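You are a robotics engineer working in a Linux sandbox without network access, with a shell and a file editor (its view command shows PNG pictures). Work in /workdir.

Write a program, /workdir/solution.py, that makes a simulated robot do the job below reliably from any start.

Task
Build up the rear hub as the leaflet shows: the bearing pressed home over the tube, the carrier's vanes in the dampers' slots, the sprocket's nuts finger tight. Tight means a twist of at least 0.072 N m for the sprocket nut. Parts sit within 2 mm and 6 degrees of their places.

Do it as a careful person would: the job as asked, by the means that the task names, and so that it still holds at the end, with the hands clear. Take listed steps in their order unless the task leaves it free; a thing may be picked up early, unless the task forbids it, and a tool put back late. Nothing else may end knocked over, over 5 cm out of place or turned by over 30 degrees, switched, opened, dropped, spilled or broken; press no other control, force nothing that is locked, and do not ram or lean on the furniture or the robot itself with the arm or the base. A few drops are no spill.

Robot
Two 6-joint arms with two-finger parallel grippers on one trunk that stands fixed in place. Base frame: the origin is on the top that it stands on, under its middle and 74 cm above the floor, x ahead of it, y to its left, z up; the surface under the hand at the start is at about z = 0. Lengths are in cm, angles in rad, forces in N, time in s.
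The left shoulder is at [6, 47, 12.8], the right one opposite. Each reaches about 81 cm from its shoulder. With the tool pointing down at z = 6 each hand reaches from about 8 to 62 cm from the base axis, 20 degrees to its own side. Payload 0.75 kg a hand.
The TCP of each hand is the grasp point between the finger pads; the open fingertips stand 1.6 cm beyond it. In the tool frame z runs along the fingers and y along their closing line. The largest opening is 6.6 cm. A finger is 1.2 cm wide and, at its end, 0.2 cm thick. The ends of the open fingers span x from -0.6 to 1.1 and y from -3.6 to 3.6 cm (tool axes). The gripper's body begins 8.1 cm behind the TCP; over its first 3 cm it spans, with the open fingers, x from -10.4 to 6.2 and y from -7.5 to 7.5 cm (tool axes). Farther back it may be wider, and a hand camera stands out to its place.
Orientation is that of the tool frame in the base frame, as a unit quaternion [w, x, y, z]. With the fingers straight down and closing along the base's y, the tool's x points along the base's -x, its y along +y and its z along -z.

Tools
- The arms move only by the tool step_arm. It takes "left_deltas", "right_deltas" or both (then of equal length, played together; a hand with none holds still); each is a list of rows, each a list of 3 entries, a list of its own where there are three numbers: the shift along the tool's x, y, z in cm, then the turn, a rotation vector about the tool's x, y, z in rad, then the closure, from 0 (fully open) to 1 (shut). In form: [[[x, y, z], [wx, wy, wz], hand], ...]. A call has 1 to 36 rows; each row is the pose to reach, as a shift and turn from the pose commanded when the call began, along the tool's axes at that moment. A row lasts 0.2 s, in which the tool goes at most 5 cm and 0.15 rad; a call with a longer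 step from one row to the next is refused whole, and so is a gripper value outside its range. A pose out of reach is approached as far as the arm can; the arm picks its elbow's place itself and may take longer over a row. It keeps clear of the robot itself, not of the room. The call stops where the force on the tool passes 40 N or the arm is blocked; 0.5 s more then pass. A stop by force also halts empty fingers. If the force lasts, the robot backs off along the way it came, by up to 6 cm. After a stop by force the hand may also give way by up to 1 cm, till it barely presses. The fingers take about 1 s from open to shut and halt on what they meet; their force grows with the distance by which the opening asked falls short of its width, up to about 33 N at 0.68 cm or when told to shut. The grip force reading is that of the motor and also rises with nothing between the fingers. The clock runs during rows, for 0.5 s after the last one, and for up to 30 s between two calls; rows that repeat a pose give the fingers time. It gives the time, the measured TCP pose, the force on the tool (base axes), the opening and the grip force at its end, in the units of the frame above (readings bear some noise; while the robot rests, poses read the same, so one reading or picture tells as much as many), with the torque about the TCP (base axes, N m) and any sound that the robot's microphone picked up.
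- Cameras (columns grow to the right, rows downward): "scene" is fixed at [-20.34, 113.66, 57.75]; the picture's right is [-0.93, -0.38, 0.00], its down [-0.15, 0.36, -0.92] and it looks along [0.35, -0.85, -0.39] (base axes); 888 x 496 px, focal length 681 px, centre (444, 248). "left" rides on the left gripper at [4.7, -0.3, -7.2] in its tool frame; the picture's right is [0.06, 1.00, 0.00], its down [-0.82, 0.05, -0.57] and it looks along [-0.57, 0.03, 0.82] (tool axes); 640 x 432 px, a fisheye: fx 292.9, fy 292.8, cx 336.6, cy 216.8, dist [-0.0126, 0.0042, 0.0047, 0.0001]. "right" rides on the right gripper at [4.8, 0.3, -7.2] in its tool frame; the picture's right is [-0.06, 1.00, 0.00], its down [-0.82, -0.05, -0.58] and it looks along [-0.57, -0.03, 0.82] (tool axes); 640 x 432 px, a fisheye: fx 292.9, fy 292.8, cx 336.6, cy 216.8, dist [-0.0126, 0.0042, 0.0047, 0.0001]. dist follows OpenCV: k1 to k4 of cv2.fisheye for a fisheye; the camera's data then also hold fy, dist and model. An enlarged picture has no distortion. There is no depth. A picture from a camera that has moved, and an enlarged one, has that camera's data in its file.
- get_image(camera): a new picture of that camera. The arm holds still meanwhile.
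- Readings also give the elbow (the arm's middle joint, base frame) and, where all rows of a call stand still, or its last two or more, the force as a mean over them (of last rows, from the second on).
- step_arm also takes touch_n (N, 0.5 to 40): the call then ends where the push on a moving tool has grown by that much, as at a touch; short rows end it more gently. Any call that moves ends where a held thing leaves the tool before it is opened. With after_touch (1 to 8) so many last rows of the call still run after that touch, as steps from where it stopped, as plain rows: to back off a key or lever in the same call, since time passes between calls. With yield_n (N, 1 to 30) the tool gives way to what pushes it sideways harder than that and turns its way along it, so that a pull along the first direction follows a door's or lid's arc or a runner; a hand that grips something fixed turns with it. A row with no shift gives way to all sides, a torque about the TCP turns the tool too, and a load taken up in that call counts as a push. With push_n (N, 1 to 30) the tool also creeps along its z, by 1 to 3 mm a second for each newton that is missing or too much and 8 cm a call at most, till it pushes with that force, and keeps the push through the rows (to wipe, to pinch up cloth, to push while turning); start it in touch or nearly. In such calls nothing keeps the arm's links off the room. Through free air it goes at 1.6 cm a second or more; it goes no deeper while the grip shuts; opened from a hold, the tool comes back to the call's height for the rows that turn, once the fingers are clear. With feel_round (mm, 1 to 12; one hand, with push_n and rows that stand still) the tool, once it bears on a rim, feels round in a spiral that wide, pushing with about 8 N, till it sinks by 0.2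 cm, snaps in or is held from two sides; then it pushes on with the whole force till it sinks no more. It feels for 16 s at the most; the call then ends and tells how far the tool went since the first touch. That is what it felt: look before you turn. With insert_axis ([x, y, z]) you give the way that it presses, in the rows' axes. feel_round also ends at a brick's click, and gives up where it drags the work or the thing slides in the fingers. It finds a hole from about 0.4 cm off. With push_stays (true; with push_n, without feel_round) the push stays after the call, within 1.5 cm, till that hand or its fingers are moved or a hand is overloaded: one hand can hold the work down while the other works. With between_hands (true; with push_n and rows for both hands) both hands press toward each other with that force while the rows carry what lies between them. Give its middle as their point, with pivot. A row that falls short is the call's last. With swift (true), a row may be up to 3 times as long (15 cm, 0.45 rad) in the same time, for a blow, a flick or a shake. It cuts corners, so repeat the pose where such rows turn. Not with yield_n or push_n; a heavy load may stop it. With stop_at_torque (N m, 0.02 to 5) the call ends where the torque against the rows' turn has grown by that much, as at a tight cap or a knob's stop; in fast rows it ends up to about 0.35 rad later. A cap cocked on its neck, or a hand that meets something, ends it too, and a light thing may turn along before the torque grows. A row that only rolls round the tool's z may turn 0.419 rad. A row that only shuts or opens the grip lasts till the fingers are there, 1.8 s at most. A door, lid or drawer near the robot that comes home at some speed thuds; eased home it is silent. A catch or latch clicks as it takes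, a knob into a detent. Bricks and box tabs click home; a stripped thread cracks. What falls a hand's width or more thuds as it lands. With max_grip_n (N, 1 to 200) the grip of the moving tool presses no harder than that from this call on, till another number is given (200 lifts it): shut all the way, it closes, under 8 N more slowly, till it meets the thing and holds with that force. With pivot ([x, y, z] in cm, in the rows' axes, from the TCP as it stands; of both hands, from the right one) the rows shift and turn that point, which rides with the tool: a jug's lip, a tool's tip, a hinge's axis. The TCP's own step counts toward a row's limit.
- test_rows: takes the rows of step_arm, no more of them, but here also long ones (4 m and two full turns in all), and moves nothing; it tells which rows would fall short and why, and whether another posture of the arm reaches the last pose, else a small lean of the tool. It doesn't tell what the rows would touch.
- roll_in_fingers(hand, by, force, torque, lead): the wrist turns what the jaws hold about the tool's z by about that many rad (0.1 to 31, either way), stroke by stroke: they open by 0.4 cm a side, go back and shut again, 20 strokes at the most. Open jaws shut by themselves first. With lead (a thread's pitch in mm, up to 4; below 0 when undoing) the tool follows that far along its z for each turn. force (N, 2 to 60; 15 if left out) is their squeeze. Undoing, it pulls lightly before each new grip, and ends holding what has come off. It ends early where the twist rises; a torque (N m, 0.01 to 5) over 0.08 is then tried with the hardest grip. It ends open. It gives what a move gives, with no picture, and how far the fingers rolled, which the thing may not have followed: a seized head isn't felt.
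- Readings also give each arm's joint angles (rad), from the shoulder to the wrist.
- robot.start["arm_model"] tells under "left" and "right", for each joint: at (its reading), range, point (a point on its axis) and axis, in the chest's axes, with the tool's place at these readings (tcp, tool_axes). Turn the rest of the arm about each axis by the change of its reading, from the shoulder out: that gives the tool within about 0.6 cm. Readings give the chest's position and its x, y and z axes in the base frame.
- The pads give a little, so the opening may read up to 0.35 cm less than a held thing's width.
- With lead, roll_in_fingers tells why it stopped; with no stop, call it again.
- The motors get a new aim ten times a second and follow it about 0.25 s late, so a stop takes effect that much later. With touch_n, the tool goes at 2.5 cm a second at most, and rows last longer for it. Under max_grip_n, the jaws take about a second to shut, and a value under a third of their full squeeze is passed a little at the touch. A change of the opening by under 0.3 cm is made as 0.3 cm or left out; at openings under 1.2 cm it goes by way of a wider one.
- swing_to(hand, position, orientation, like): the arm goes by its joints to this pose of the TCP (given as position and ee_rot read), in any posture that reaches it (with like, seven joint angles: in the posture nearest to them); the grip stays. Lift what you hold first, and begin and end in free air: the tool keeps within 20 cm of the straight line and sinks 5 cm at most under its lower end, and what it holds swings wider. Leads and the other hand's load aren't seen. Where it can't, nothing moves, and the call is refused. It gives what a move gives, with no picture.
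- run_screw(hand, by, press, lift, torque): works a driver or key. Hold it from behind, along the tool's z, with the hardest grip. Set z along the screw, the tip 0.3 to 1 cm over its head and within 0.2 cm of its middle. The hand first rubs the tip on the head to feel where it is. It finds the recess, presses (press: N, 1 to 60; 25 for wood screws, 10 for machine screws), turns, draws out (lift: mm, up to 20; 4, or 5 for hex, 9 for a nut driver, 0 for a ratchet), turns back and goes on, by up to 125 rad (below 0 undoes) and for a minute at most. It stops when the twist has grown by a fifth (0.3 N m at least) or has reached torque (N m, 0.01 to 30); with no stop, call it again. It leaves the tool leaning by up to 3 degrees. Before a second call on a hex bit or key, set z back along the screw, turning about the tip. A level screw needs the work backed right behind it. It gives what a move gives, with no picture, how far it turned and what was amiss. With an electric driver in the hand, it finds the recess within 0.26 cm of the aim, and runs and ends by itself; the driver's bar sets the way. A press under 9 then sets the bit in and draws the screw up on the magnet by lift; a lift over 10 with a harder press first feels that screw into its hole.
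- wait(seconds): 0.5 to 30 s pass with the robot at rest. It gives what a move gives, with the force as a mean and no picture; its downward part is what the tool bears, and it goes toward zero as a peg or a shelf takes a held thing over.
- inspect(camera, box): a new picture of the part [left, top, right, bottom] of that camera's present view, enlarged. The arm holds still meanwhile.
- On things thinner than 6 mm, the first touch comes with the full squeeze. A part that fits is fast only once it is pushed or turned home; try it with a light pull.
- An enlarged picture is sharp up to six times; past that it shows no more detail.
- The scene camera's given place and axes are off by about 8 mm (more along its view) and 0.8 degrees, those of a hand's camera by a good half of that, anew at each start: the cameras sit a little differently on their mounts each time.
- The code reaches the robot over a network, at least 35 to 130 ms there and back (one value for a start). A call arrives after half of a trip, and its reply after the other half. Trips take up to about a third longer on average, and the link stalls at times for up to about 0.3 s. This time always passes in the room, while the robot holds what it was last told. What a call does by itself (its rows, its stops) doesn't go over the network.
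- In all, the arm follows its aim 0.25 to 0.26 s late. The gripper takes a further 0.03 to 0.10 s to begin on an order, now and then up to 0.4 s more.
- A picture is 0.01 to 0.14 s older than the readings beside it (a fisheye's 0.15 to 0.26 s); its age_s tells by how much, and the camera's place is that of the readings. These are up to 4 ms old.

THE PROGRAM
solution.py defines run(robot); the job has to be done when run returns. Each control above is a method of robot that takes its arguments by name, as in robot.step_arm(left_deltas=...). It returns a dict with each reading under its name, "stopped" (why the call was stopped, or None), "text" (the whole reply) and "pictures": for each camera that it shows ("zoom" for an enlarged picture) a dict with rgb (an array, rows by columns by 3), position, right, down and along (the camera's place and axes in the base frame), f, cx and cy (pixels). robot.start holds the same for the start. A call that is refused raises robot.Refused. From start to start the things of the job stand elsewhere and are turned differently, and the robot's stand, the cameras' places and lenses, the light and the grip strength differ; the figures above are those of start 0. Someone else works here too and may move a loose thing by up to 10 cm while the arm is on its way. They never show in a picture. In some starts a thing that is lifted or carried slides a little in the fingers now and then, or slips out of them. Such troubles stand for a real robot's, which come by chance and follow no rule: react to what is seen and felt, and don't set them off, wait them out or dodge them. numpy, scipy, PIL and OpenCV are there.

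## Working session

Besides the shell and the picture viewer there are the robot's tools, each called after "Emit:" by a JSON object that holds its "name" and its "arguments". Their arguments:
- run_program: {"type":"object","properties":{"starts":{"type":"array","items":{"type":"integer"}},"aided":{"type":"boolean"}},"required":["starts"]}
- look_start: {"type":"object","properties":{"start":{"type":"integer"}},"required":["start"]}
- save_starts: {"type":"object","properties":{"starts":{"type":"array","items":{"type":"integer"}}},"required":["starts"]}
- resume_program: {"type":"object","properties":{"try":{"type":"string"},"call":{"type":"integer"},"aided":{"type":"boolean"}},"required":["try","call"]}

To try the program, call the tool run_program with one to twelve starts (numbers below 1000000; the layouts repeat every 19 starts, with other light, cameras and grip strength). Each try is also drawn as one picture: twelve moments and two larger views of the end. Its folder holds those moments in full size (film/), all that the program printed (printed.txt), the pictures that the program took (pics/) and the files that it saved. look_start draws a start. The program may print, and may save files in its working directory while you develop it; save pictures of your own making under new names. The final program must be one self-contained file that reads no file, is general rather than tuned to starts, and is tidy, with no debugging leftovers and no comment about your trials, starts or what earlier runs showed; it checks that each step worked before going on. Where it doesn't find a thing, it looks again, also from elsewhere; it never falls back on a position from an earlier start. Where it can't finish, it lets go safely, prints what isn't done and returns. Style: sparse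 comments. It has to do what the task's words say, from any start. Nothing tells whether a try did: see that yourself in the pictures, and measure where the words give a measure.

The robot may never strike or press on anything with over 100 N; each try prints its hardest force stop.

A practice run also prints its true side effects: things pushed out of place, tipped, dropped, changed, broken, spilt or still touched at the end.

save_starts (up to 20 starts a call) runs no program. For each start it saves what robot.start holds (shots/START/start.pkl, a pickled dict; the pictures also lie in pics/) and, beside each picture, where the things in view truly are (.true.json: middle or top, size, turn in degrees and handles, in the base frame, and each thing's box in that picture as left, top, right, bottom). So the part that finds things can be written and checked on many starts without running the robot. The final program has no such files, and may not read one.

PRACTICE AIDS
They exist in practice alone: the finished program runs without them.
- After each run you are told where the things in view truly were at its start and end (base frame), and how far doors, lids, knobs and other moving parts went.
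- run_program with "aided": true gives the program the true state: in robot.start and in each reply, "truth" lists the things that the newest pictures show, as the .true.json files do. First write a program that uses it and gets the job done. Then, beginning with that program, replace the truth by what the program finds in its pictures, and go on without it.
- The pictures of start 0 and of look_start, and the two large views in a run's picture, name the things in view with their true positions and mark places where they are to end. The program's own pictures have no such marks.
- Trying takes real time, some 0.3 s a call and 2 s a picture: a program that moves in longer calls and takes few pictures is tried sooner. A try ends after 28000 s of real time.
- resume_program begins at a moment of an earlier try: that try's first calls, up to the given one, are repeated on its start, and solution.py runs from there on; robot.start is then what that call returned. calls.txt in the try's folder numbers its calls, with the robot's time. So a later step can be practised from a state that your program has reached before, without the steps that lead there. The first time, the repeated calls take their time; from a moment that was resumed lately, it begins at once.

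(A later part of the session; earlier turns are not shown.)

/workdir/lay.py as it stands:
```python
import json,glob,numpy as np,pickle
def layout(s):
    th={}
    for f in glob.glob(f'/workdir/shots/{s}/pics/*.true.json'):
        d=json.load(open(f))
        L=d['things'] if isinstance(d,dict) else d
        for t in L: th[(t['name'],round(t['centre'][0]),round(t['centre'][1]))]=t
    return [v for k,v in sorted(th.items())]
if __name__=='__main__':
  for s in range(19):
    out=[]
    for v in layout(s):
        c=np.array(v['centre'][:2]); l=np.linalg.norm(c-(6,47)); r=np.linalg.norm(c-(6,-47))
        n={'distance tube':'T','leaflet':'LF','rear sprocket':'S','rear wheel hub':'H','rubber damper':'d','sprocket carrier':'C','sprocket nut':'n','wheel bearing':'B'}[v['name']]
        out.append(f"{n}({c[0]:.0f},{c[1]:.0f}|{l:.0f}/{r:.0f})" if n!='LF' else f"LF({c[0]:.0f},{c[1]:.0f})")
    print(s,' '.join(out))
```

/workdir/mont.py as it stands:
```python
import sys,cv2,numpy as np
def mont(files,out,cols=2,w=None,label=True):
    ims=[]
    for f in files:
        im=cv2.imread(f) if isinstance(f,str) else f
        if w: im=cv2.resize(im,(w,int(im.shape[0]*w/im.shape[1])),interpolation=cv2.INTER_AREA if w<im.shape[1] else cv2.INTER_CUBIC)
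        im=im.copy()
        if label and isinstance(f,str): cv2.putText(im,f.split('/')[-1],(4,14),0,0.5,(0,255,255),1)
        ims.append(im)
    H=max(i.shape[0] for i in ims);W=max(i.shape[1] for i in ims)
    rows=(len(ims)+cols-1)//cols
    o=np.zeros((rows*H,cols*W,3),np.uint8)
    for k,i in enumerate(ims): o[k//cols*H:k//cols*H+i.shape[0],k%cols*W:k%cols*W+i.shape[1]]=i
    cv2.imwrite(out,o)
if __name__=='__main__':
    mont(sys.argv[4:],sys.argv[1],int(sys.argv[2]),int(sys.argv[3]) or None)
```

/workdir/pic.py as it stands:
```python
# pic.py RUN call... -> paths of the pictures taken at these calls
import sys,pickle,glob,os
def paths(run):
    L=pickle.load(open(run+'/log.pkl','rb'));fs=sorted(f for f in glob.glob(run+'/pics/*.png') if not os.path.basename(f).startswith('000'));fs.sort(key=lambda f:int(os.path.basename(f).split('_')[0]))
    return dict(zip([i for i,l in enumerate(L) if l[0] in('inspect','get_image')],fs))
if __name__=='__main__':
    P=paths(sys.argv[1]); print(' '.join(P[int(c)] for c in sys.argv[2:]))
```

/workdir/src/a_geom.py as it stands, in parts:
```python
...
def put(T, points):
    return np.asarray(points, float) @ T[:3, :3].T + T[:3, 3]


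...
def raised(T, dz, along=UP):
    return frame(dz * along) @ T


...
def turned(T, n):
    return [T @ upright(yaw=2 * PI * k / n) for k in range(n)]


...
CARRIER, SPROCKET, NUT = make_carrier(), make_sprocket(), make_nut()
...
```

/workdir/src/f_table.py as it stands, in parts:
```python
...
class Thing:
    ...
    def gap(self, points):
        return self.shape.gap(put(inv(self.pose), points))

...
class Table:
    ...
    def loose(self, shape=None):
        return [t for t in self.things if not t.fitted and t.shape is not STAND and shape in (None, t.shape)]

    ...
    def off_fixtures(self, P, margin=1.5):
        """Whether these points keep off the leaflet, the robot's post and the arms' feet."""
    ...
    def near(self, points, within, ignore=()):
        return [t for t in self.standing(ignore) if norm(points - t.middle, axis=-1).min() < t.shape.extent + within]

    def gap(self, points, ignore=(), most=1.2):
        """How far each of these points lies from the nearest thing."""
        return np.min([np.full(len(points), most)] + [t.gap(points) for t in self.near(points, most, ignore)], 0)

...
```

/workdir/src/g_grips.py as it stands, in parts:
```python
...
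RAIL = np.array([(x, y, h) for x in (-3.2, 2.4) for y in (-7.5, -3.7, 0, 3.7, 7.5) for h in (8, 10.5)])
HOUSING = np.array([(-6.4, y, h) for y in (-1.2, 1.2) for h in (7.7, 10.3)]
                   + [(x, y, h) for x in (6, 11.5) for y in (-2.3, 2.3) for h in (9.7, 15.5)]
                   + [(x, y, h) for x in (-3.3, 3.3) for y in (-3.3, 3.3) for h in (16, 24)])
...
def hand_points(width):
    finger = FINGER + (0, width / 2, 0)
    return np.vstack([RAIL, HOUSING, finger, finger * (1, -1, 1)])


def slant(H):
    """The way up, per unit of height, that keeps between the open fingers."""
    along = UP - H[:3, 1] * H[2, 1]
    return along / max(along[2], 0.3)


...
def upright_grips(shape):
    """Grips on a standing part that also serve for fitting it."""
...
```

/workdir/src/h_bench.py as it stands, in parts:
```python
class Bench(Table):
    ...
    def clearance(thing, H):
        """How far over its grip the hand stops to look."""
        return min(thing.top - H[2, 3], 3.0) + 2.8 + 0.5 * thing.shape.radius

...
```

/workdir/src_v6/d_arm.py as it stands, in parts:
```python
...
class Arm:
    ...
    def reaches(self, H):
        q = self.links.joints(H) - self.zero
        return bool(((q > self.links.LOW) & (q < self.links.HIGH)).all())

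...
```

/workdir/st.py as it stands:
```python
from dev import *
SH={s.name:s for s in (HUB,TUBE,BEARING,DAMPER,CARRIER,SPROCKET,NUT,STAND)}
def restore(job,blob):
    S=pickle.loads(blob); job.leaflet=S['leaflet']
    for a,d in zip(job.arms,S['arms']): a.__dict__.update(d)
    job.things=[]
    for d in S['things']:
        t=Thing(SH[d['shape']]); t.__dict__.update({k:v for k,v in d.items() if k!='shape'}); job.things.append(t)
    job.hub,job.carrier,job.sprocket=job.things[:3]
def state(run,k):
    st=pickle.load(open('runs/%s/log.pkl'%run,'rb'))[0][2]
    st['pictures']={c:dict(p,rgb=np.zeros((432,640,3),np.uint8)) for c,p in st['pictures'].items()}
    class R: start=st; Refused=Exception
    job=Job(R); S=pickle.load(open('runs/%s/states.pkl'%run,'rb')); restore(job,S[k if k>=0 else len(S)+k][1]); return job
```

```bash
cd /workdir && sed -n '/STEP 2 insert/,/STEP 3/p' runs/037_start262/trace.txt | head -8 | cut -c1-170; for s in 264 267; do echo "== $s"; sed -n '/STEP 2 insert/,/STEP 4/p' runs/037_start$s/trace.txt | grep -v "identify\|LOOK FOR\|match . hub\|lane" | tail -32 | cut -c1-170; done
```

```text
 233 STEP 2 insert ['bearing'] t 0
 233  GRASP bearing right (48.24 -5.98 0.00 | -0.0 tilt 0.0) span 59 cost 0.6 q5 -0.0 w 3.55/5.2 tilt 9
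 236    match r bearing 0.74 n174 [-0.21 0.23 0.00 deg | -0.01 0.04 -0.01] true d(0.2 0.0) z[0.0, 1.2] yaw 0 tilt 0
 245    lower left -0.28 push 0.3
 246    grasped w 3.58 push 0.5 [0.00 0.00 0.00 deg | -0.16 0.00 0.44]
 249    held 0.08/0.69 slid 0.08 [-0.26 0.09 0.03 deg | -0.10 0.00 0.49] w 3.58 true d(0.1 -0.0) z[10.5, 11.8] yaw 0 tilt 1
 250    match r hub 0.71 n298 [-0.05 -0.03 -0.17 deg | -0.02 0.01 0.06] true d(0.1 -0.1) z[0.0, 7.1] yaw 0 tilt 0
 255    held 0.10/0.72 slid 0.01 [-0.21 0.04 0.02 deg | -0.10 0.00 0.48] w 3.58 true d(0.1 -0.1) z[7.5, 8.7] yaw 0 tilt 0
== 264
 446  PRESS PEAK bearing (24.28 -1.33 6.35 | 1.2 tilt 12.0)
 448    match r bearing 0.75 n164 [-0.22 -0.06 -0.00 deg | 0.04 -0.01 -0.04] true d(-0.5 -0.6) z[6.0, 8.2] yaw 0 tilt 12
 458    lower left 1.15 push 7.5
 459    bear 16 z 7.92 [1.5, 1.5, 15.3]  
 460    bear 0 z 7.91 [-0.1, 1.7, 3.9]  
 473    FIND bearing askew  (24.29 -1.34 6.33 | -1.3 tilt 11.8)
 473  PRESS PEAK bearing (24.29 -1.34 6.33 | -1.3 tilt 11.8)
 475    match r bearing 0.73 n174 [-0.30 0.24 -0.00 deg | -0.02 -0.00 -0.02] true d(-0.5 -0.6) z[6.1, 8.1] yaw 0 tilt 12
 483    lower left 1.12 push 12.4
 484    bear 16 z 7.93 [-0.2, -0.3, 13.5]  
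 485    bear 0 z 7.91 [1.2, 0.5, 3.5]  
 498    FIND bearing askew  (24.27 -1.33 6.32 | 0.8 tilt 12.2)
 498  PRESS PEAK bearing (24.27 -1.33 6.32 | 0.8 tilt 12.2)
 500    match r bearing 0.73 n174 [-0.33 -0.25 -0.00 deg | 0.03 -0.00 0.02] true d(-0.6 -0.7) z[6.1, 8.1] yaw 0 tilt 12
 506    lower left 1.07 push 10.0
 507    bear 16 z 7.91 [-0.1, -1.8, 16.3]  
 508    bear 0 z 7.90 [-1.2, -2.0, 3.0]  
 521    FIND bearing askew  (24.27 -1.36 6.34 | 0.2 tilt 11.5)
 521  PRESS PEAK bearing (24.27 -1.36 6.34 | 0.2 tilt 11.5)
 523    match r bearing 0.74 n174 [-0.04 0.19 -0.00 deg | 0.01 0.01 -0.01] true d(-0.5 -0.6) z[6.1, 8.1] yaw 0 tilt 12
 529    lower left 1.10 push 13.1
 530    bear 16 z 7.05 [0.9, -0.7, 10.2]  
 531    bear 0 z 7.07 [0.3, -2.7, 4.0]  
 544    FIND bearing  fitted (24.33 -1.43 5.73 | 78.2 tilt 0.0)
 544 STEP 3 press_bearing [] t 0
 552    lower left 0.31 push 12.2
 553    bear 12 z 7.06 [0.7, -0.2, 11.9]  
 554    bear 22 z 7.06 [1.2, -0.2, 20.4]  
 555    bear 30 z 7.06 [0.6, 1.0, 24.5]  
 556    bear 36 z 7.01 [1.4, 3.6, 30.3] snap 
 557    bear 0 z 6.98 [-1.1, -1.9, -0.1] snap 
 558 STEP 4 insert ['damper', 1] t 1084
== 267
 391  PRESS PEAK bearing (19.90 1.05 6.47 | -1.6 tilt 11.0)
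 393    match r bearing 0.82 n165 [-2.27 1.64 -0.00 deg | -0.02 -0.05 0.02] true d(-0.3 -0.1) z[6.1, 8.1] yaw 0 tilt 11
 399    lower left 1.12 push 11.3
 400    bear 16 z 8.02 [1.9, 1.6, 15.9]  
 401    bear 0 z 8.02 [0.5, -0.5, 0.4]  
 402 !! HITCH a dropped part cannot be stood upright
 414    FIND bearing askew  (19.87 1.02 6.47 | 174.8 tilt 10.1)
 414  PRESS PEAK bearing (19.87 1.02 6.47 | 174.8 tilt 10.1)
 416    match r bearing 0.78 n173 [1.46 -0.26 0.00 deg | -0.02 0.05 0.02] true d(-0.2 -0.1) z[6.2, 8.1] yaw 0 tilt 11
 425    lower left 1.15 push 13.3
 426    bear 16 z 8.05 [0.7, 1.9, 16.4]  
 427    bear 0 z 8.05 [-0.2, -2.1, 2.0]  
 440    FIND bearing askew  (19.89 1.07 6.42 | 2.3 tilt 10.8)
 440  PRESS PEAK bearing (19.89 1.07 6.42 | 2.3 tilt 10.8)
 442    match r bearing 0.80 n174 [-0.52 0.78 -0.00 deg | -0.01 -0.03 0.07] true d(-0.2 -0.1) z[6.1, 8.1] yaw 0 tilt 11
 450    lower left 0.59 push 13.7
 451    bear 16 z 7.54 [0.3, 0.5, 17.5]  
 452    bear 0 z 7.54 [-0.5, 0.4, 9.2]  
 465    FIND bearing askew  (19.94 0.91 6.46 | 1.8 tilt 10.1)
 465  PRESS PEAK bearing (19.94 0.91 6.46 | 1.8 tilt 10.1)
 467    match r bearing 0.81 n144 [0.16 -0.11 -0.00 deg | 0.03 -0.05 -0.00] true d(-0.3 -0.1) z[6.1, 8.1] yaw 0 tilt 10
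 476    lower left 0.22 push 13.1
 477    bear 16 z 7.11 [0.1, -0.5, 14.6]  
 478    bear 0 z 7.16 [-0.8, -2.5, 3.0]  
 491    FIND bearing  fitted (19.91 1.01 5.86 | -5.7 tilt 0.0)
 491 STEP 3 press_bearing [] t 0
 499    lower left 0.41 push 11.5
 500    bear 12 z 7.16 [-0.1, -0.3, 14.2]  
 501    bear 22 z 7.14 [0.0, 0.6, 20.0]  
 502    bear 30 z 7.05 [0.8, 3.4, 26.9] snap 
 503    bear 0 z 7.06 [0.2, -1.0, 8.3] snap 
 504 STEP 4 insert ['damper', 1] t 1017
```

```bash
cd /workdir && echo 263; awk '$1>=429' runs/037_start263/trace.txt | cut -c1-185 | uniq -f2 | head -32; echo 268; awk '$1>=329' runs/037_start268/trace.txt | cut -c1-185 | head -34; echo 272;  awk '$1>=363 && $1<=660' runs/037_start272/trace.txt | cut -c1-185 | head -60
```

```text
263
 429 !! HITCH forced drop sprocket (23.43 -1.18 10.89 | -13.3 tilt 0.1) hub dist 0.3
 432 !! HITCH the sprocket slipped out of the fingers
 434  LOOK FOR sprocket
 440    match l carrier 0.30 n380 [0.07 0.01 0.70 deg | -0.04 0.02 -0.05] true d(-0.0 0.2) z[5.4, 10.0] yaw 0 tilt 0
 440    identify sprocket 3 [23.4 -1.3  4. ] 12.0 -> 0.07 ('(23.53 -1.09 9.16 | -13.2 tilt 8.0)', 'true d(-0.2 0.2) z[9.8, 10.4] yaw 1 tilt 0')
 477    stock 18 missing ['sprocket']
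 483    match r carrier 0.36 n315 [0.02 0.10 -0.31 deg | -0.08 0.22 -0.02] true d(-0.1 0.0) z[5.4, 10.0] yaw 1 tilt 0
 483    identify sprocket 3 [35.  0.  2.] 12.0 -> -0.04 ('(23.51 -0.97 7.85 | -102.3 tilt 10.8)', 'true d(-0.2 0.1) z[9.8, 10.4] yaw 0 tilt 0')
 489    identify sprocket 3 [ 30. -15.   2.] 12.0 -> -0.02 ('(23.40 -1.07 7.23 | 171.5 tilt 3.5)', 'true d(-0.1 0.2) z[9.8, 10.4] yaw -3 tilt 0')
 495    match r carrier 0.40 n266 [0.02 -0.09 0.54 deg | -0.13 0.23 0.01] true d(0.0 -0.0) z[5.4, 10.0] yaw 0 tilt 0
 495    identify sprocket 3 [15.  0.  2.] 12.0 -> 0.16 ('(23.36 -0.89 9.50 | 76.5 tilt 3.2)', 'true d(-0.1 0.0) z[9.8, 10.4] yaw 2 tilt 0')
 501    identify sprocket 3 [23.4 -0.9  9.8] 1.9 -> 0.46 ('(23.31 -0.99 9.71 | 76.4 tilt 0.3)', 'true d(-0.0 0.1) z[9.8, 10.4] yaw 2 tilt 0')
 501    FIND sprocket askew  (23.31 -0.99 9.71 | 76.4 tilt 0.3)
 501  GRASP sprocket right (23.31 -0.99 9.71 | 76.4 tilt 0.3) span 49 cost 0.7 q5 -0.1 w 1.12/2.5 tilt 0
 503    match r sprocket 0.75 n338 [-0.38 -0.07 -0.10 deg | 0.08 -0.05 0.04] true d(-0.1 0.0) z[9.8, 10.4] yaw 2 tilt 0
 511    lower left 0.05 push 0.9
 512    grasped w 1.17 push 6.9 [0.00 0.00 0.00 deg | 0.00 -0.01 0.13]
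 513  SET DOWN sprocket
 513 !! HITCH there is no room for the sprocket
 514  SET DOWN sprocket
 514 !! HITCH there is no room for the sprocket
 514  SET DOWN sprocket
 514 !! HITCH there is no room for the sprocket
 514  SET DOWN sprocket
 514 !! HITCH there is no room for the sprocket
 514  SET DOWN sprocket
 514 !! HITCH there is no room for the sprocket
 514  SET DOWN sprocket
 514 !! HITCH there is no room for the sprocket
 514  SET DOWN sprocket
 514 !! HITCH there is no room for the sprocket
 514  SET DOWN sprocket
268
 329 !! HITCH forced drop sprocket (21.49 0.71 12.52 | 5.3 tilt 1.3) hub dist 1.0
 332 !! HITCH the sprocket slipped out of the fingers
 334  LOOK FOR sprocket
 340    match l carrier 0.43 n386 [0.02 -0.01 -0.36 deg | -0.13 -0.09 0.05] true d(-0.2 -0.0) z[5.4, 10.0] yaw -1 tilt 0
 340    identify sprocket 3 [21.5  0.7  4. ] 12.0 -> -0.03 ('(21.12 0.25 8.06 | -85.2 tilt 18.1)', 'true d(0.2 0.4) z[9.5, 10.9] yaw -2 tilt 3')
 377    stock 18 missing ['sprocket']
 384    match l carrier 0.41 n301 [-0.16 -0.12 -5.33 deg | -0.13 -0.10 0.02] true d(-0.2 -0.0) z[5.4, 10.0] yaw 4 tilt 0
 384    identify sprocket 3 [30.  5.  2.] 12.0 -> -0.01 ('(20.92 -0.02 8.37 | 91.0 tilt 5.5)', 'true d(0.5 0.7) z[9.5, 10.9] yaw 2 tilt 3')
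 391    match r carrier 0.35 n334 [0.02 0.04 -0.43 deg | -0.10 -0.06 0.01] true d(-0.2 -0.1) z[5.4, 10.0] yaw -0 tilt 0
 391    identify sprocket 3 [30. -5.  2.] 12.0 -> -0.04 ('(20.87 0.15 8.11 | 94.1 tilt 3.5)', 'true d(0.5 0.5) z[9.5, 10.9] yaw -1 tilt 3')
 399    identify sprocket 3 [5. 5. 2.] 12.0 -> 0.07 ('(1.65 -1.12 7.14 | 50.9 tilt 73.2)', 'true d(19.5 2.0) z[9.5, 10.9] yaw 42 tilt 3')
 405    identify sprocket 3 [40. 25.  2.] 12.0 -> 0.08 ('(52.84 26.98 7.55 | 7.2 tilt 82.1)', 'true d(-31.4 -26.0) z[9.5, 10.9] yaw -4 tilt 3')
 412    identify sprocket 3 [ 30. -15.   2.] 12.0 -> -0.00 ('(20.87 -0.05 8.14 | 93.9 tilt 1.6)', 'true d(0.5 0.8) z[9.5, 10.9] yaw -1 tilt 3')
 419    match l carrier 0.32 n332 [0.19 0.15 -1.02 deg | -0.15 -0.05 0.02] true d(-0.2 -0.1) z[5.4, 10.0] yaw 0 tilt 0
 419    identify sprocket 3 [20. 10.  2.] 12.0 -> -0.06 ('(20.56 0.28 8.13 | -177.8 tilt 10.3)', 'true d(0.8 0.4) z[9.5, 10.9] yaw 1 tilt 3')
 425    match l carrier 0.40 n381 [0.04 0.00 -0.31 deg | -0.14 -0.11 0.01] true d(-0.2 -0.0) z[5.4, 10.0] yaw -1 tilt 0
 425    identify sprocket 3 [20.7  0.1  6. ] 12.0 -> -0.07 ('(24.91 0.15 9.70 | 76.6 tilt 65.4)', 'true d(-3.8 0.6) z[9.5, 10.9] yaw 16 tilt 3')
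 462    stock 18 missing ['sprocket']
 469    match l carrier 0.39 n313 [-0.13 -0.25 -1.86 deg | -0.10 -0.09 0.02] true d(-0.2 -0.1) z[5.4, 10.0] yaw 1 tilt 0
 469    identify sprocket 3 [30.  5.  2.] 12.0 -> -0.02 ('(20.90 0.02 8.42 | 90.4 tilt 4.9)', 'true d(0.5 0.7) z[9.5, 10.9] yaw 3 tilt 3')
 476    match r carrier 0.37 n338 [-0.03 0.02 -0.63 deg | -0.09 -0.05 0.00] true d(-0.2 -0.1) z[5.4, 10.0] yaw -0 tilt 0
 476    identify sprocket 3 [30. -5.  2.] 12.0 -> -0.03 ('(20.84 0.18 7.89 | 94.8 tilt 5.3)', 'true d(0.5 0.5) z[9.5, 10.9] yaw -2 tilt 3')
 483    identify sprocket 3 [20. 15.  2.] 12.0 -> -0.04 ('(20.68 0.34 7.84 | 179.5 tilt 3.9)', 'true d(0.7 0.4) z[9.5, 10.9] yaw 4 tilt 3')
 489    identify sprocket 3 [40. 25.  2.] 12.0 -> 0.11 ('(48.01 16.87 5.84 | -9.1 tilt 55.6)', 'true d(-26.9 -16.2) z[9.5, 10.9] yaw 12 tilt 3')
 496    identify sprocket 3 [ 25. -15.   2.] 12.0 -> -0.07 ('(20.94 -0.28 8.09 | 4.4 tilt 5.4)', 'true d(0.5 1.0) z[9.5, 10.9] yaw -1 tilt 3')
 503    match l carrier 0.29 n138 [0.27 0.13 0.51 deg | -0.09 -0.05 0.07] true d(-0.2 -0.1) z[5.4, 10.0] yaw -1 tilt 0
 503    identify sprocket 3 [10.  5.  2.] 12.0 -> -0.06 ('(21.12 0.21 7.57 | 6.1 tilt 3.9)', 'true d(0.3 0.5) z[9.5, 10.9] yaw -3 tilt 3')
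 509    match l carrier 0.40 n382 [0.09 0.01 -0.57 deg | -0.14 -0.12 0.01] true d(-0.2 -0.0) z[5.4, 10.0] yaw -0 tilt 0
 509    identify sprocket 3 [20.7  0.1  6. ] 12.0 -> -0.07 ('(26.65 1.43 8.19 | 14.2 tilt 63.1)', 'true d(-5.5 -0.6) z[9.5, 10.9] yaw -11 tilt 3')
 509 !! HITCH no sprocket is to be seen
 509  LOOK FOR sprocket
 515    match l carrier 0.35 n381 [0.04 0.00 -0.87 deg | -0.15 -0.03 0.09] true d(-0.2 -0.1) z[5.4, 10.0] yaw -0 tilt 0
 515    identify sprocket 3 [21.5  0.7  4. ] 12.0 -> -0.05 ('(20.93 0.19 7.86 | 94.1 tilt 14.7)', 'true d(0.4 0.5) z[9.5, 10.9] yaw -1 tilt 3')
 552    stock 18 missing ['sprocket']
272
 363 !! HITCH forced drop sprocket (26.54 3.33 12.62 | 18.6 tilt 0.9) hub dist 5.0
 366 !! HITCH the sprocket slipped out of the fingers
 367  LOOK FOR sprocket
 373    match l carrier 0.58 n382 [0.02 0.10 -0.00 deg | 0.02 -0.16 -0.02] true d(0.3 0.0) z[5.4, 10.0] yaw -0 tilt 0
 373    identify sprocket 3 [26.7  3.2  4. ] 12.0 -> 0.13 ('(28.40 3.42 6.76 | -14.0 tilt 67.3)', 'true d(0.1 -0.1) z[-1.6, 15.4] yaw 18 tilt 64')
 379    identify sprocket 3 [28.6  3.6  6.9] 1.9 -> 0.08 ('(28.31 3.45 6.88 | -13.6 tilt 66.9)', 'true d(0.2 -0.1) z[-1.6, 15.4] yaw 18 tilt 64')
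 416    stock 18 missing ['sprocket']
 423    match l carrier 0.64 n313 [0.15 0.13 0.13 deg | 0.00 0.05 0.02] true d(0.3 -0.0) z[5.4, 10.0] yaw -0 tilt 0
 423    identify sprocket 3 [30.  5.  2.] 12.0 -> -0.04 ('(31.14 1.26 6.85 | -42.8 tilt 78.9)', 'true d(-2.7 2.1) z[-1.6, 15.4] yaw -43 tilt 64')
 430    match r carrier 0.62 n378 [-0.00 0.09 -0.24 deg | -0.03 0.07 -0.04] true d(0.3 -0.1) z[5.4, 10.0] yaw -0 tilt 0
 430    identify sprocket 3 [35. -5.  2.] 12.0 -> 0.27 ('(45.46 2.68 5.75 | 56.0 tilt 54.3)', 'true d(-17.0 0.8) z[-1.6, 15.4] yaw 38 tilt 64')
 436    identify sprocket 3 [45.7  2.7  5.9] 1.9 -> 0.30 ('(46.02 4.07 6.05 | 49.1 tilt 64.8)', 'true d(-17.6 -0.6) z[-1.6, 15.4] yaw 45 tilt 64')
 436    FIND sprocket askew  (46.02 4.07 6.43 | 49.1 tilt 64.8)
 436  GRASP sprocket left (46.02 4.07 6.43 | 49.1 tilt 64.8) span 59 cost 3.0 q5 0.8 w 0.50/1.9 tilt 30
 440    match l sprocket 0.73 n345 [-1.58 -2.60 0.01 deg | 0.06 -0.04 0.15] true d(-17.7 -0.5) z[-1.6, 15.4] yaw -42 tilt 64
 451    lower left 0.04 push 0.9
 452 !! HITCH the fingers have not got the sprocket
 454  LOOK FOR sprocket
 460    identify sprocket 3 [46.4  4.   4. ] 12.0 -> 0.14 ('(55.42 11.56 6.08 | 69.0 tilt 56.0)', 'true d(-27.0 -8.0) z[-1.6, 15.4] yaw 25 tilt 64')
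 466    identify sprocket 3 [55.7 11.5  6.3] 1.9 -> 0.15 ('(54.99 10.67 5.96 | 3.5 tilt 60.0)', 'true d(-26.6 -7.2) z[-1.6, 15.4] yaw 1 tilt 64')
 503    stock 18 missing ['sprocket']
 509    match r carrier 0.58 n387 [0.04 0.05 -0.23 deg | 0.01 -0.01 0.04] true d(0.3 -0.1) z[5.4, 10.0] yaw 0 tilt 0
 509    identify sprocket 3 [35.  0.  2.] 12.0 -> 0.24 ('(44.18 -1.40 5.58 | 40.1 tilt 52.0)', 'true d(-15.7 4.9) z[-1.6, 15.4] yaw -36 tilt 64')
 515    identify sprocket 3 [44.4 -1.4  5.8] 1.9 -> -0.13 ('(45.58 -1.67 6.16 | 37.9 tilt 130.7)', 'true d(-16.7 5.2) z[-1.6, 15.4] yaw -34 tilt 64')
 522    match l carrier 0.65 n183 [-0.00 0.15 0.55 deg | 0.02 -0.10 -0.02] true d(0.3 0.0) z[5.4, 10.0] yaw -0 tilt 0
 522    identify sprocket 3 [30. 10.  2.] 12.0 -> -0.02 ('(28.92 5.12 7.09 | -51.9 tilt 92.1)', 'true d(-0.0 -1.4) z[-1.6, 15.4] yaw -34 tilt 64')
 528    identify sprocket 3 [60. 35.  2.] 12.0 -> 0.06 ('(59.07 36.63 6.66 | 34.6 tilt 74.7)', 'true d(-30.2 -33.4) z[-1.6, 15.4] yaw -31 tilt 64')
 534    identify sprocket 3 [15. 45.  2.] 12.0 -> -0.01 ('(23.41 -0.64 7.69 | 5.3 tilt 0.0)', 'true d(5.3 4.1) z[-1.6, 15.4] yaw -1 tilt 64')
 541    identify sprocket 3 [ 35. -10.   2.] 12.0 -> 0.14 ('(45.54 -3.57 5.46 | 54.4 tilt 55.3)', 'true d(-17.1 7.1) z[-1.6, 15.4] yaw 40 tilt 64')
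 547    identify sprocket 3 [45.8 -3.6  5.6] 1.9 -> -0.02 ('(45.81 -3.57 6.47 | 80.4 tilt 62.9)', 'true d(-17.4 7.1) z[-1.6, 15.4] yaw 14 tilt 64')
 553    identify sprocket 3 [ 15. -45.   2.] 12.0 -> -0.01 ('(23.41 -0.64 7.69 | 5.3 tilt 0.0)', 'true d(5.3 4.1) z[-1.6, 15.4] yaw -1 tilt 64')
 559    match r carrier 0.71 n380 [0.15 0.09 -0.28 deg | 0.01 0.06 -0.01] true d(0.3 -0.0) z[5.4, 10.0] yaw -0 tilt 0
 559    identify sprocket 3 [23.4 -0.5  6. ] 12.0 -> 0.12 ('(27.91 2.24 8.74 | -8.6 tilt 62.6)', 'true d(0.6 1.1) z[-1.6, 15.4] yaw 13 tilt 64')
 565    identify sprocket 3 [28.1  2.4  8.9] 1.9 -> 0.01 ('(27.86 2.32 8.80 | -12.9 tilt 64.2)', 'true d(0.6 1.0) z[-1.6, 15.4] yaw 17 tilt 64')
 603    stock 18 missing ['sprocket']
 609    match r carrier 0.59 n387 [0.05 0.03 -0.33 deg | -0.04 0.07 0.01] true d(0.3 -0.1) z[5.4, 10.0] yaw 0 tilt 0
 609    identify sprocket 3 [35.  0.  2.] 12.0 -> 0.30 ('(44.34 1.91 5.52 | 64.8 tilt 51.9)', 'true d(-15.9 1.6) z[-1.6, 15.4] yaw 29 tilt 64')
 615    identify sprocket 3 [44.6  1.9  5.7] 1.9 -> -0.03 ('(46.70 4.17 5.71 | 24.2 tilt 64.2)', 'true d(-18.3 -0.7) z[-1.6, 15.4] yaw -20 tilt 64')
 623    match l carrier 0.66 n284 [0.15 0.21 0.55 deg | 0.03 -0.10 0.04] true d(0.3 0.0) z[5.4, 10.0] yaw -0 tilt 0
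 623    identify sprocket 3 [25. 10.  2.] 12.0 -> 0.44 ('(28.18 3.37 6.81 | 4.3 tilt 63.8)', 'true d(0.3 -0.0) z[-1.6, 15.4] yaw -0 tilt 64')
 629    identify sprocket 3 [28.4  3.5  6.9] 1.9 -> 0.50 ('(28.20 3.34 6.82 | 4.1 tilt 63.8)', 'true d(0.3 -0.0) z[-1.6, 15.4] yaw -0 tilt 64')
 629    FIND sprocket askew  (28.20 3.34 6.82 | 4.1 tilt 63.8)
 629  GRASP sprocket left (28.20 3.34 6.82 | 4.1 tilt 63.8) span 49 cost 1.4 q5 2.4 w 1.12/2.5 tilt 49
 632    match l sprocket 0.81 n403 [0.05 -0.07 0.04 deg | 0.02 0.01 -0.02] true d(0.3 0.0) z[-1.6, 15.4] yaw -0 tilt 64
 646    lower left 0.02 push 0.0
 647    grasped w 1.16 push 1.4 [0.00 -0.00 0.00 deg | 0.00 0.09 0.11]
 648  SET DOWN sprocket
 650    held 0.85/0.85 slid 0.17 [-0.12 -0.19 0.79 deg | 0.05 0.05 0.12] w 1.16 true d(0.4 0.1) z[2.7, 3.6] yaw 0 tilt 1
 656    lower left 0.30 push 6.6
 656    let go (20.12 20.06 0.01 | -179.1 tilt 0.3) hand tilt 15
 658    lane (array([23.407, -0.617]), array([24., -1.])) []
 658  GRASP sprocket left (20.12 20.06 0.00 | -179.1 tilt 0.0) span 30 cost 0.0 q5 0.4 w 1.15/2.0 tilt 0
 660    match l sprocket 0.86 n337 [-0.03 -0.08 -0.08 deg | -0.01 -0.03 -0.05] true d(0.4 0.0) z[0.0, 0.6] yaw 0 tilt 0
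```

```bash
cd /workdir && grep -n "nut" runs/037_start264/trace.txt | awk '$2>=1000' | cut -c1-190 | head -24; python3 - <<'EOF'
import subprocess,re
L=[l for l in open('/workdir/runs/037_start264/trace.txt') if 'identify nut' in l]
c=int(L[0].split()[0]); print([l.split()[0] for l in L])
EOF
```

```text
403:1044 STEP 13 fit_nut [4] t 1902
404:1044  GRASP nut left (52.70 24.22 0.00 | 34.2 tilt 0.0) span 52 cost 2.0 q5 1.9 w 1.20/2.8 tilt 29
405:1046    match l nut 0.72 n117 [0.01 0.10 -0.20 deg | 0.07 -0.09 0.10] true d(-0.1 -0.7) z[0.0, 1.1] yaw -1 tilt 0
417:1074  LOOK FOR nut
419:1081    identify nut 3 [27.2 -6.6  4. ] 12.0 -> 0.05 ('(29.24 -2.96 8.57 | 97.9 tilt 101.9)', 'true d(-1.2 3.0) z[8.3, 9.3] yaw -27 tilt 0')
420:1119    stock 18 missing ['nut']
422:1125    identify nut 3 [35.  0.  2.] 12.0 -> 0.19 ('(31.76 -5.44 4.02 | 13.0 tilt 70.2)', 'true d(-4.3 -3.3) z[0.4, 1.9] yaw 13 tilt 90')
423:1131    identify nut 3 [31.3 -5.2  4.2] 0.6 -> 0.04 ('(30.61 -5.02 3.82 | 63.7 tilt 105.1)', 'true d(-4.0 -3.2) z[0.4, 1.9] yaw 22 tilt 90')
424:1137    identify nut 3 [ 15. -40.   2.] 12.0 -> 0.13 ('(13.31 -38.41 0.55 | -32.7 tilt 78.6)', 'true d(14.1 30.3) z[0.4, 1.9] yaw -1 tilt 90')
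425:1143    identify nut 3 [ 12.9 -38.8   0.7] 0.6 -> 0.05 ('(11.91 -38.40 0.65 | -115.0 tilt 124.5)', 'true d(14.8 29.6) z[0.4, 1.9] yaw 21 tilt 90')
426:1150    identify nut 3 [15. 45.  2.] 12.0 -> 0.13 ('(14.55 41.23 0.77 | 44.1 tilt 80.6)', 'true d(7.1 -40.1) z[8.3, 9.3] yaw 29 tilt 0')
427:1156    identify nut 3 [14.2 41.6  0.9] 0.6 -> -0.01 ('(14.55 41.23 0.77 | 44.1 tilt 80.6)', 'true d(7.1 -40.1) z[8.3, 9.3] yaw 29 tilt 0')
428:1163    identify nut 3 [ 20. -50.   2.] 12.0 -> 0.12 ('(15.62 -52.52 1.02 | 46.9 tilt 83.5)', 'true d(11.8 43.7) z[0.4, 1.9] yaw -21 tilt 90')
429:1170    identify nut 3 [10. 35.  2.] 12.0 -> 0.13 ('(6.05 36.65 0.69 | 4.4 tilt 79.0)', 'true d(15.3 -35.7) z[8.3, 9.3] yaw 9 tilt 0')
430:1176    identify nut 3 [ 6.  37.2  0.8] 0.6 -> -0.01 ('(6.05 36.65 0.69 | 4.4 tilt 79.0)', 'true d(15.3 -35.7) z[8.3, 9.3] yaw 9 tilt 0')
431:1182    identify nut 3 [5. 5. 2.] 12.0 -> 0.20 ('(-2.33 -2.83 0.50 | 27.6 tilt 61.5)', 'true d(22.7 -1.9) z[8.3, 9.3] yaw 26 tilt 0')
432:1185    identify nut 1 [-2.8 -2.8  0.8] 0.6 -> -0.41 ('(-2.25 -3.36 -0.21 | 34.6 tilt 53.1)', 'true d(22.6 -1.3) z[8.3, 9.3] yaw 19 tilt 0')
434:1191    identify nut 3 [24.2 -1.8  6. ] 12.0 -> 0.07 ('(18.40 -1.92 7.93 | 86.4 tilt 88.7)', 'true d(2.0 -2.8) z[8.3, 9.3] yaw 28 tilt 0')
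435:1229    stock 18 missing ['nut']
436:1235    identify nut 3 [ 70. -55.   2.] 12.0 -> 0.12 ('(59.79 -65.73 0.85 | -25.1 tilt 120.5)', 'true d(-32.8 56.8) z[0.4, 1.9] yaw -9 tilt 90')
437:1241    identify nut 3 [ 60. -55.   2.] 12.0 -> 0.04 ('(52.19 -60.46 1.06 | -3.5 tilt 99.4)', 'true d(-25.1 51.4) z[0.4, 1.9] yaw 29 tilt 90')
439:1247    identify nut 3 [24.1 -2.1  6. ] 12.0 -> 0.04 ('(21.89 -5.76 7.35 | -32.0 tilt 94.2)', 'true d(-1.7 1.5) z[8.3, 9.3] yaw 26 tilt 0')
441:1247  LOOK FOR nut
443:1253    identify nut 3 [27.2 -6.6  4. ] 12.0 -> 0.03 ('(18.47 -1.63 7.88 | 78.2 tilt 78.3)', 'true d(1.9 -3.1) z[8.3, 9.3] yaw -24 tilt 0')
['1081', '1125', '1131', '1137', '1143', '1150', '1156', '1163', '1170', '1176', '1182', '1185', '1191', '1235', '1241', '1247', '1253', '1297', '1304', '1310', '1317', '1323', '1330', '1336', '1343', '1349', '1355', '1364', '1370', '1414', '1420', '1426', '1432', '1438', '1444', '1450']
```

```bash
cd /workdir && sed -n 403,418p runs/037_start264/trace.txt | cut -c1-190; python3 mont.py tmp/o.png 3 600 $(python3 pic.py runs/037_start264 1077 1079 1081 1121 1123 1125)
```

```text
1044 STEP 13 fit_nut [4] t 1902
1044  GRASP nut left (52.70 24.22 0.00 | 34.2 tilt 0.0) span 52 cost 2.0 q5 1.9 w 1.20/2.8 tilt 29
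1046    match l nut 0.72 n117 [0.01 0.10 -0.20 deg | 0.07 -0.09 0.10] true d(-0.1 -0.7) z[0.0, 1.1] yaw -1 tilt 0
1051    lower left -0.07 push 1.7
1052    grasped w 1.22 push 2.7 [-0.00 -0.00 -0.00 deg | -0.00 -0.07 0.12]
1055    held 0.15/0.84 slid 0.11 [-0.26 -0.37 0.31 deg | 0.01 -0.18 0.15] w 1.22 true d(-0.5 -0.4) z[12.7, 13.8] yaw -1 tilt 1
1056    match l sprocket 0.76 n210 [-0.09 -0.04 1.22 deg | 0.03 0.18 -0.04] true d(-0.5 -0.2) z[7.7, 8.3] yaw -1 tilt 0
1065    held 0.11/0.84 slid 0.01 [-0.35 -0.35 0.29 deg | 0.01 -0.19 0.16] w 1.22 true d(-0.5 -0.5) z[9.8, 10.8] yaw -1 tilt 0
1067    lower left 0.99 push 6.3
1068    feel z 10.24 
1069 !! HITCH the nut does not go in
1069    lane (array([24.174, -2.085]), array([24.174, -2.085])) []
1070 !! HITCH forced drop nut (27.13 -6.51 11.77 | -161.9 tilt 0.1) hub dist 5.3
1073 !! HITCH the nut slipped out of the fingers
1074  LOOK FOR nut
1081    match r sprocket 0.79 n249 [0.12 0.30 -0.32 deg | 0.06 -0.32 -0.05] true d(-0.5 -0.5) z[7.7, 8.3] yaw -1 tilt 0
```

View /workdir/tmp/o.png

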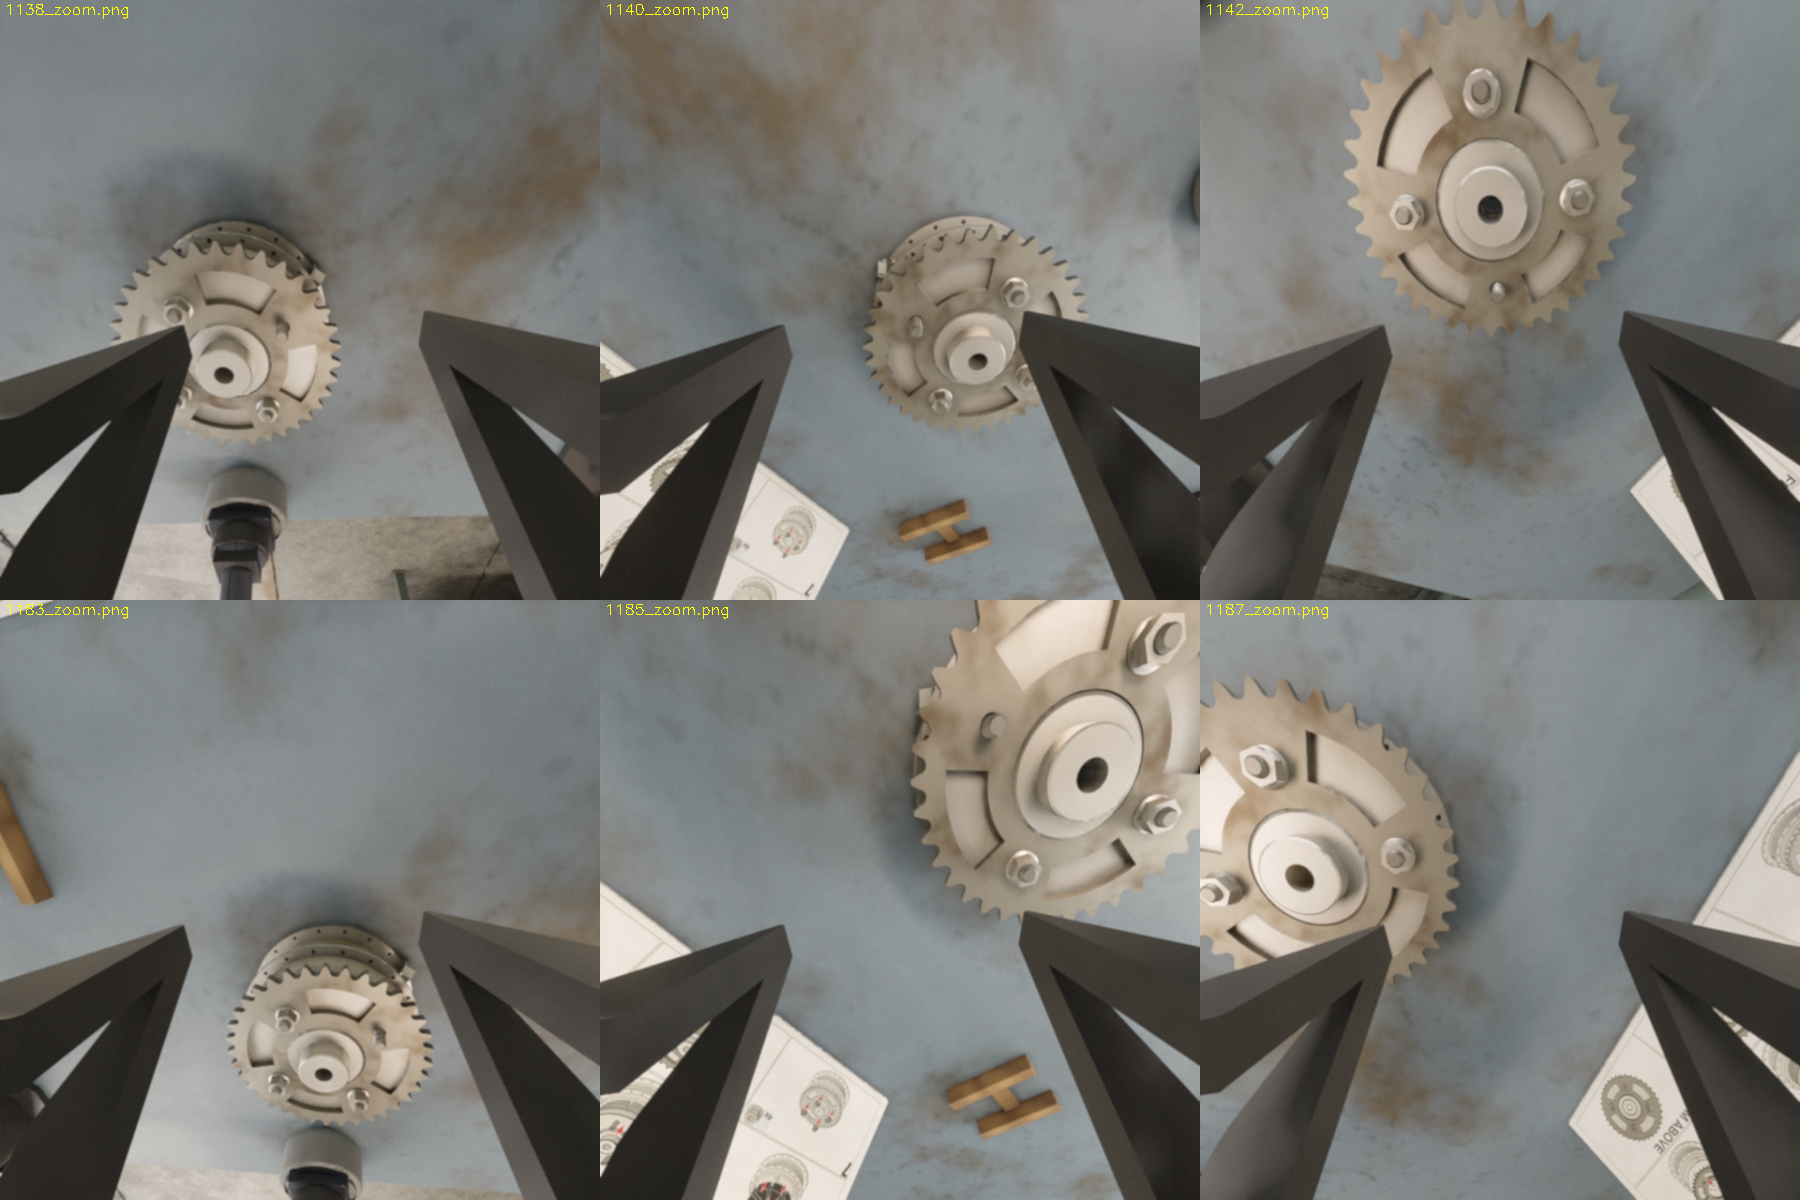

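```bash
cd /workdir && grep -n "STEP\|lane\|found" runs/037_start267/trace.txt | cut -c1-200 | uniq -f2 | awk 'NR<=6 || NR>18' | head -24; cat > d4.py <<'EOF'
from st import *
job=state('037_start267',13)
for t in job.things: print(t.shape.name,t.fitted,t.known,np.round(t.xy,1))
nut=job.loose(NUT)[0]
for arm in job.arms:
    why=Counter()
    for grip in upright_grips(NUT):
        for P in turned(nut.pose,6):
            H=P@grip.pose; Pn=put(H,hand_points(grip.opening)); rise=job.clearance(nut,H)
            r=[]
            if Pn[:,2].min()<-0.03 or Pn[:len(RAIL)+len(HOUSING),2].min()<1: r.append('table')
            if not arm.reaches(H) or not arm.reaches(raised(H,rise,slant(H))): r.append('reach')
            if not job.off_fixtures(Pn): r.append('fixt')
            Q=np.vstack([Pn,Pn+slant(H),Pn+2*slant(H)])
            r+=[t.shape.name for t in job.near(Q,1.2,[nut]) if t.gap(Q).min()<0.12]
            why[tuple(r)]+=1
    print(arm.side,why)
EOF
python3 d4.py; python3 lay.py 2>/dev/null | head -3
```

```text
1:   0 STEP 0 new [] t 0
11:  72    found hub(30,9) car(28,-13) spr(30,26) tub(16,2) bea(20,-34) dam(43,-19) nut(20,37) dam(7,-10) nut(11,9) dam(10,-20) nut(7,5) dam(36,-29) nut(9,32) sta(30,26) [[-1.5, 0.0, -0.3, 3.9, -1.0, 
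12:  72 STEP 1 insert ['tube'] t 0
13:  72    lane (array([29.575,  9.078]), array([21.,  1.])) ['tube', 'nut']
26: 104    lane (array([29.575,  9.078]), array([21.,  1.])) ['nut']
35: 127    lane (array([29.575,  9.078]), array([21.,  1.])) []
310: 772 STEP 11 fit_nut [2] t 1442
337: 842 STEP 12 fit_nut [3] t 1577
363: 909 STEP 13 fit_nut [4] t 1708
365: 909    lane (array([19.887,  0.891]), array([21.,  1.])) []
391: 909 STEP 14 stand_down [] t 1708
hub True True [19.9  0.9]
carrier True True [19.9  0.9]
sprocket True True [19.9  0.9]
tube True True [19.9  0.9]
bearing True True [19.9  0.9]
damper True True [16.1  1.3]
nut True True [23.4  3.7]
damper True True [23.7  0.5]
nut True True [22.7 -2.6]
damper True True [20.3  4.7]
nut False True [7.4 5.2]
damper True True [19.5 -2.9]
nut True True [17.   4.4]
stand False True [30.  26.1]
left Counter({('fixt',): 26, ('fixt', 'sprocket'): 5, ('sprocket',): 3, ('fixt', 'carrier', 'sprocket'): 2, ('fixt', 'carrier', 'sprocket', 'nut'): 2, ('carrier', 'sprocket'): 1, ('fixt', 'carrier', 'sprocket', 'damper', 'nut'): 1, ('carrier', 'sprocket', 'damper'): 1, ('carrier',): 1, ('fixt', 'carrier', 'sprocket', 'damper'): 1, ('fixt', 'hub', 'carrier', 'sprocket', 'damper', 'damper'): 1, ('fixt', 'hub', 'carrier', 'sprocket', 'damper', 'nut'): 1, ('hub', 'carrier', 'sprocket', 'damper'): 1, ('fixt', 'hub', 'carrier', 'sprocket', 'bearing', 'damper'): 1, ('hub', 'carrier', 'sprocket', 'damper', 'damper'): 1})
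right Counter({('fixt',): 21, ('reach', 'fixt'): 5, ('fixt', 'sprocket'): 4, ('fixt', 'carrier', 'sprocket', 'nut'): 2, ('reach', 'sprocket'): 2, ('fixt', 'carrier', 'sprocket'): 1, ('carrier', 'sprocket'): 1, ('sprocket',): 1, ('fixt', 'carrier', 'sprocket', 'damper', 'nut'): 1, ('reach', 'fixt', 'carrier', 'sprocket'): 1, ('carrier', 'sprocket', 'damper'): 1, ('reach', 'carrier'): 1, ('fixt', 'carrier', 'sprocket', 'damper'): 1, ('fixt', 'hub', 'carrier', 'sprocket', 'damper', 'damper'): 1, ('reach', 'fixt', 'sprocket'): 1, ('fixt', 'hub', 'carrier', 'sprocket', 'damper', 'nut'): 1, ('hub', 'carrier', 'sprocket', 'damper'): 1, ('fixt', 'hub', 'carrier', 'sprocket', 'bearing', 'damper'): 1, ('hub', 'carrier', 'sprocket', 'damper', 'damper'): 1})
0 T(13,-9|56/39) LF(58,3) S(34,31|33/83) H(18,13|36/61) d(19,-19|67/31) d(20,-9|58/40) d(34,4|52/58) d(43,-25|81/43) C(34,-8|62/48) n(24,36|21/85) n(27,26|30/76) n(41,13|49/70) n(42,22|43/78) B(12,-1|48/47)
1 T(16,2|47/49) LF(52,8) S(30,26|32/77) H(29,9|45/61) d(7,-10|57/37) d(10,-20|67/27) d(36,-29|81/35) d(42,-19|76/46) C(28,-13|64/41) n(8,32|15/79) n(11,8|39/56) n(20,37|17/85) B(20,-34|82/19)
2 T(40,-22|77/43) LF(62,4) S(34,21|39/74) H(31,-8|60/47) d(7,-15|62/32) d(14,1|46/49) d(32,-27|78/33) d(44,-15|73/49) C(50,-38|96/45) n(8,25|22/72) n(33,8|48/61) n(40,8|52/64) n(48,1|62/64) B(14,10|37/58)
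```

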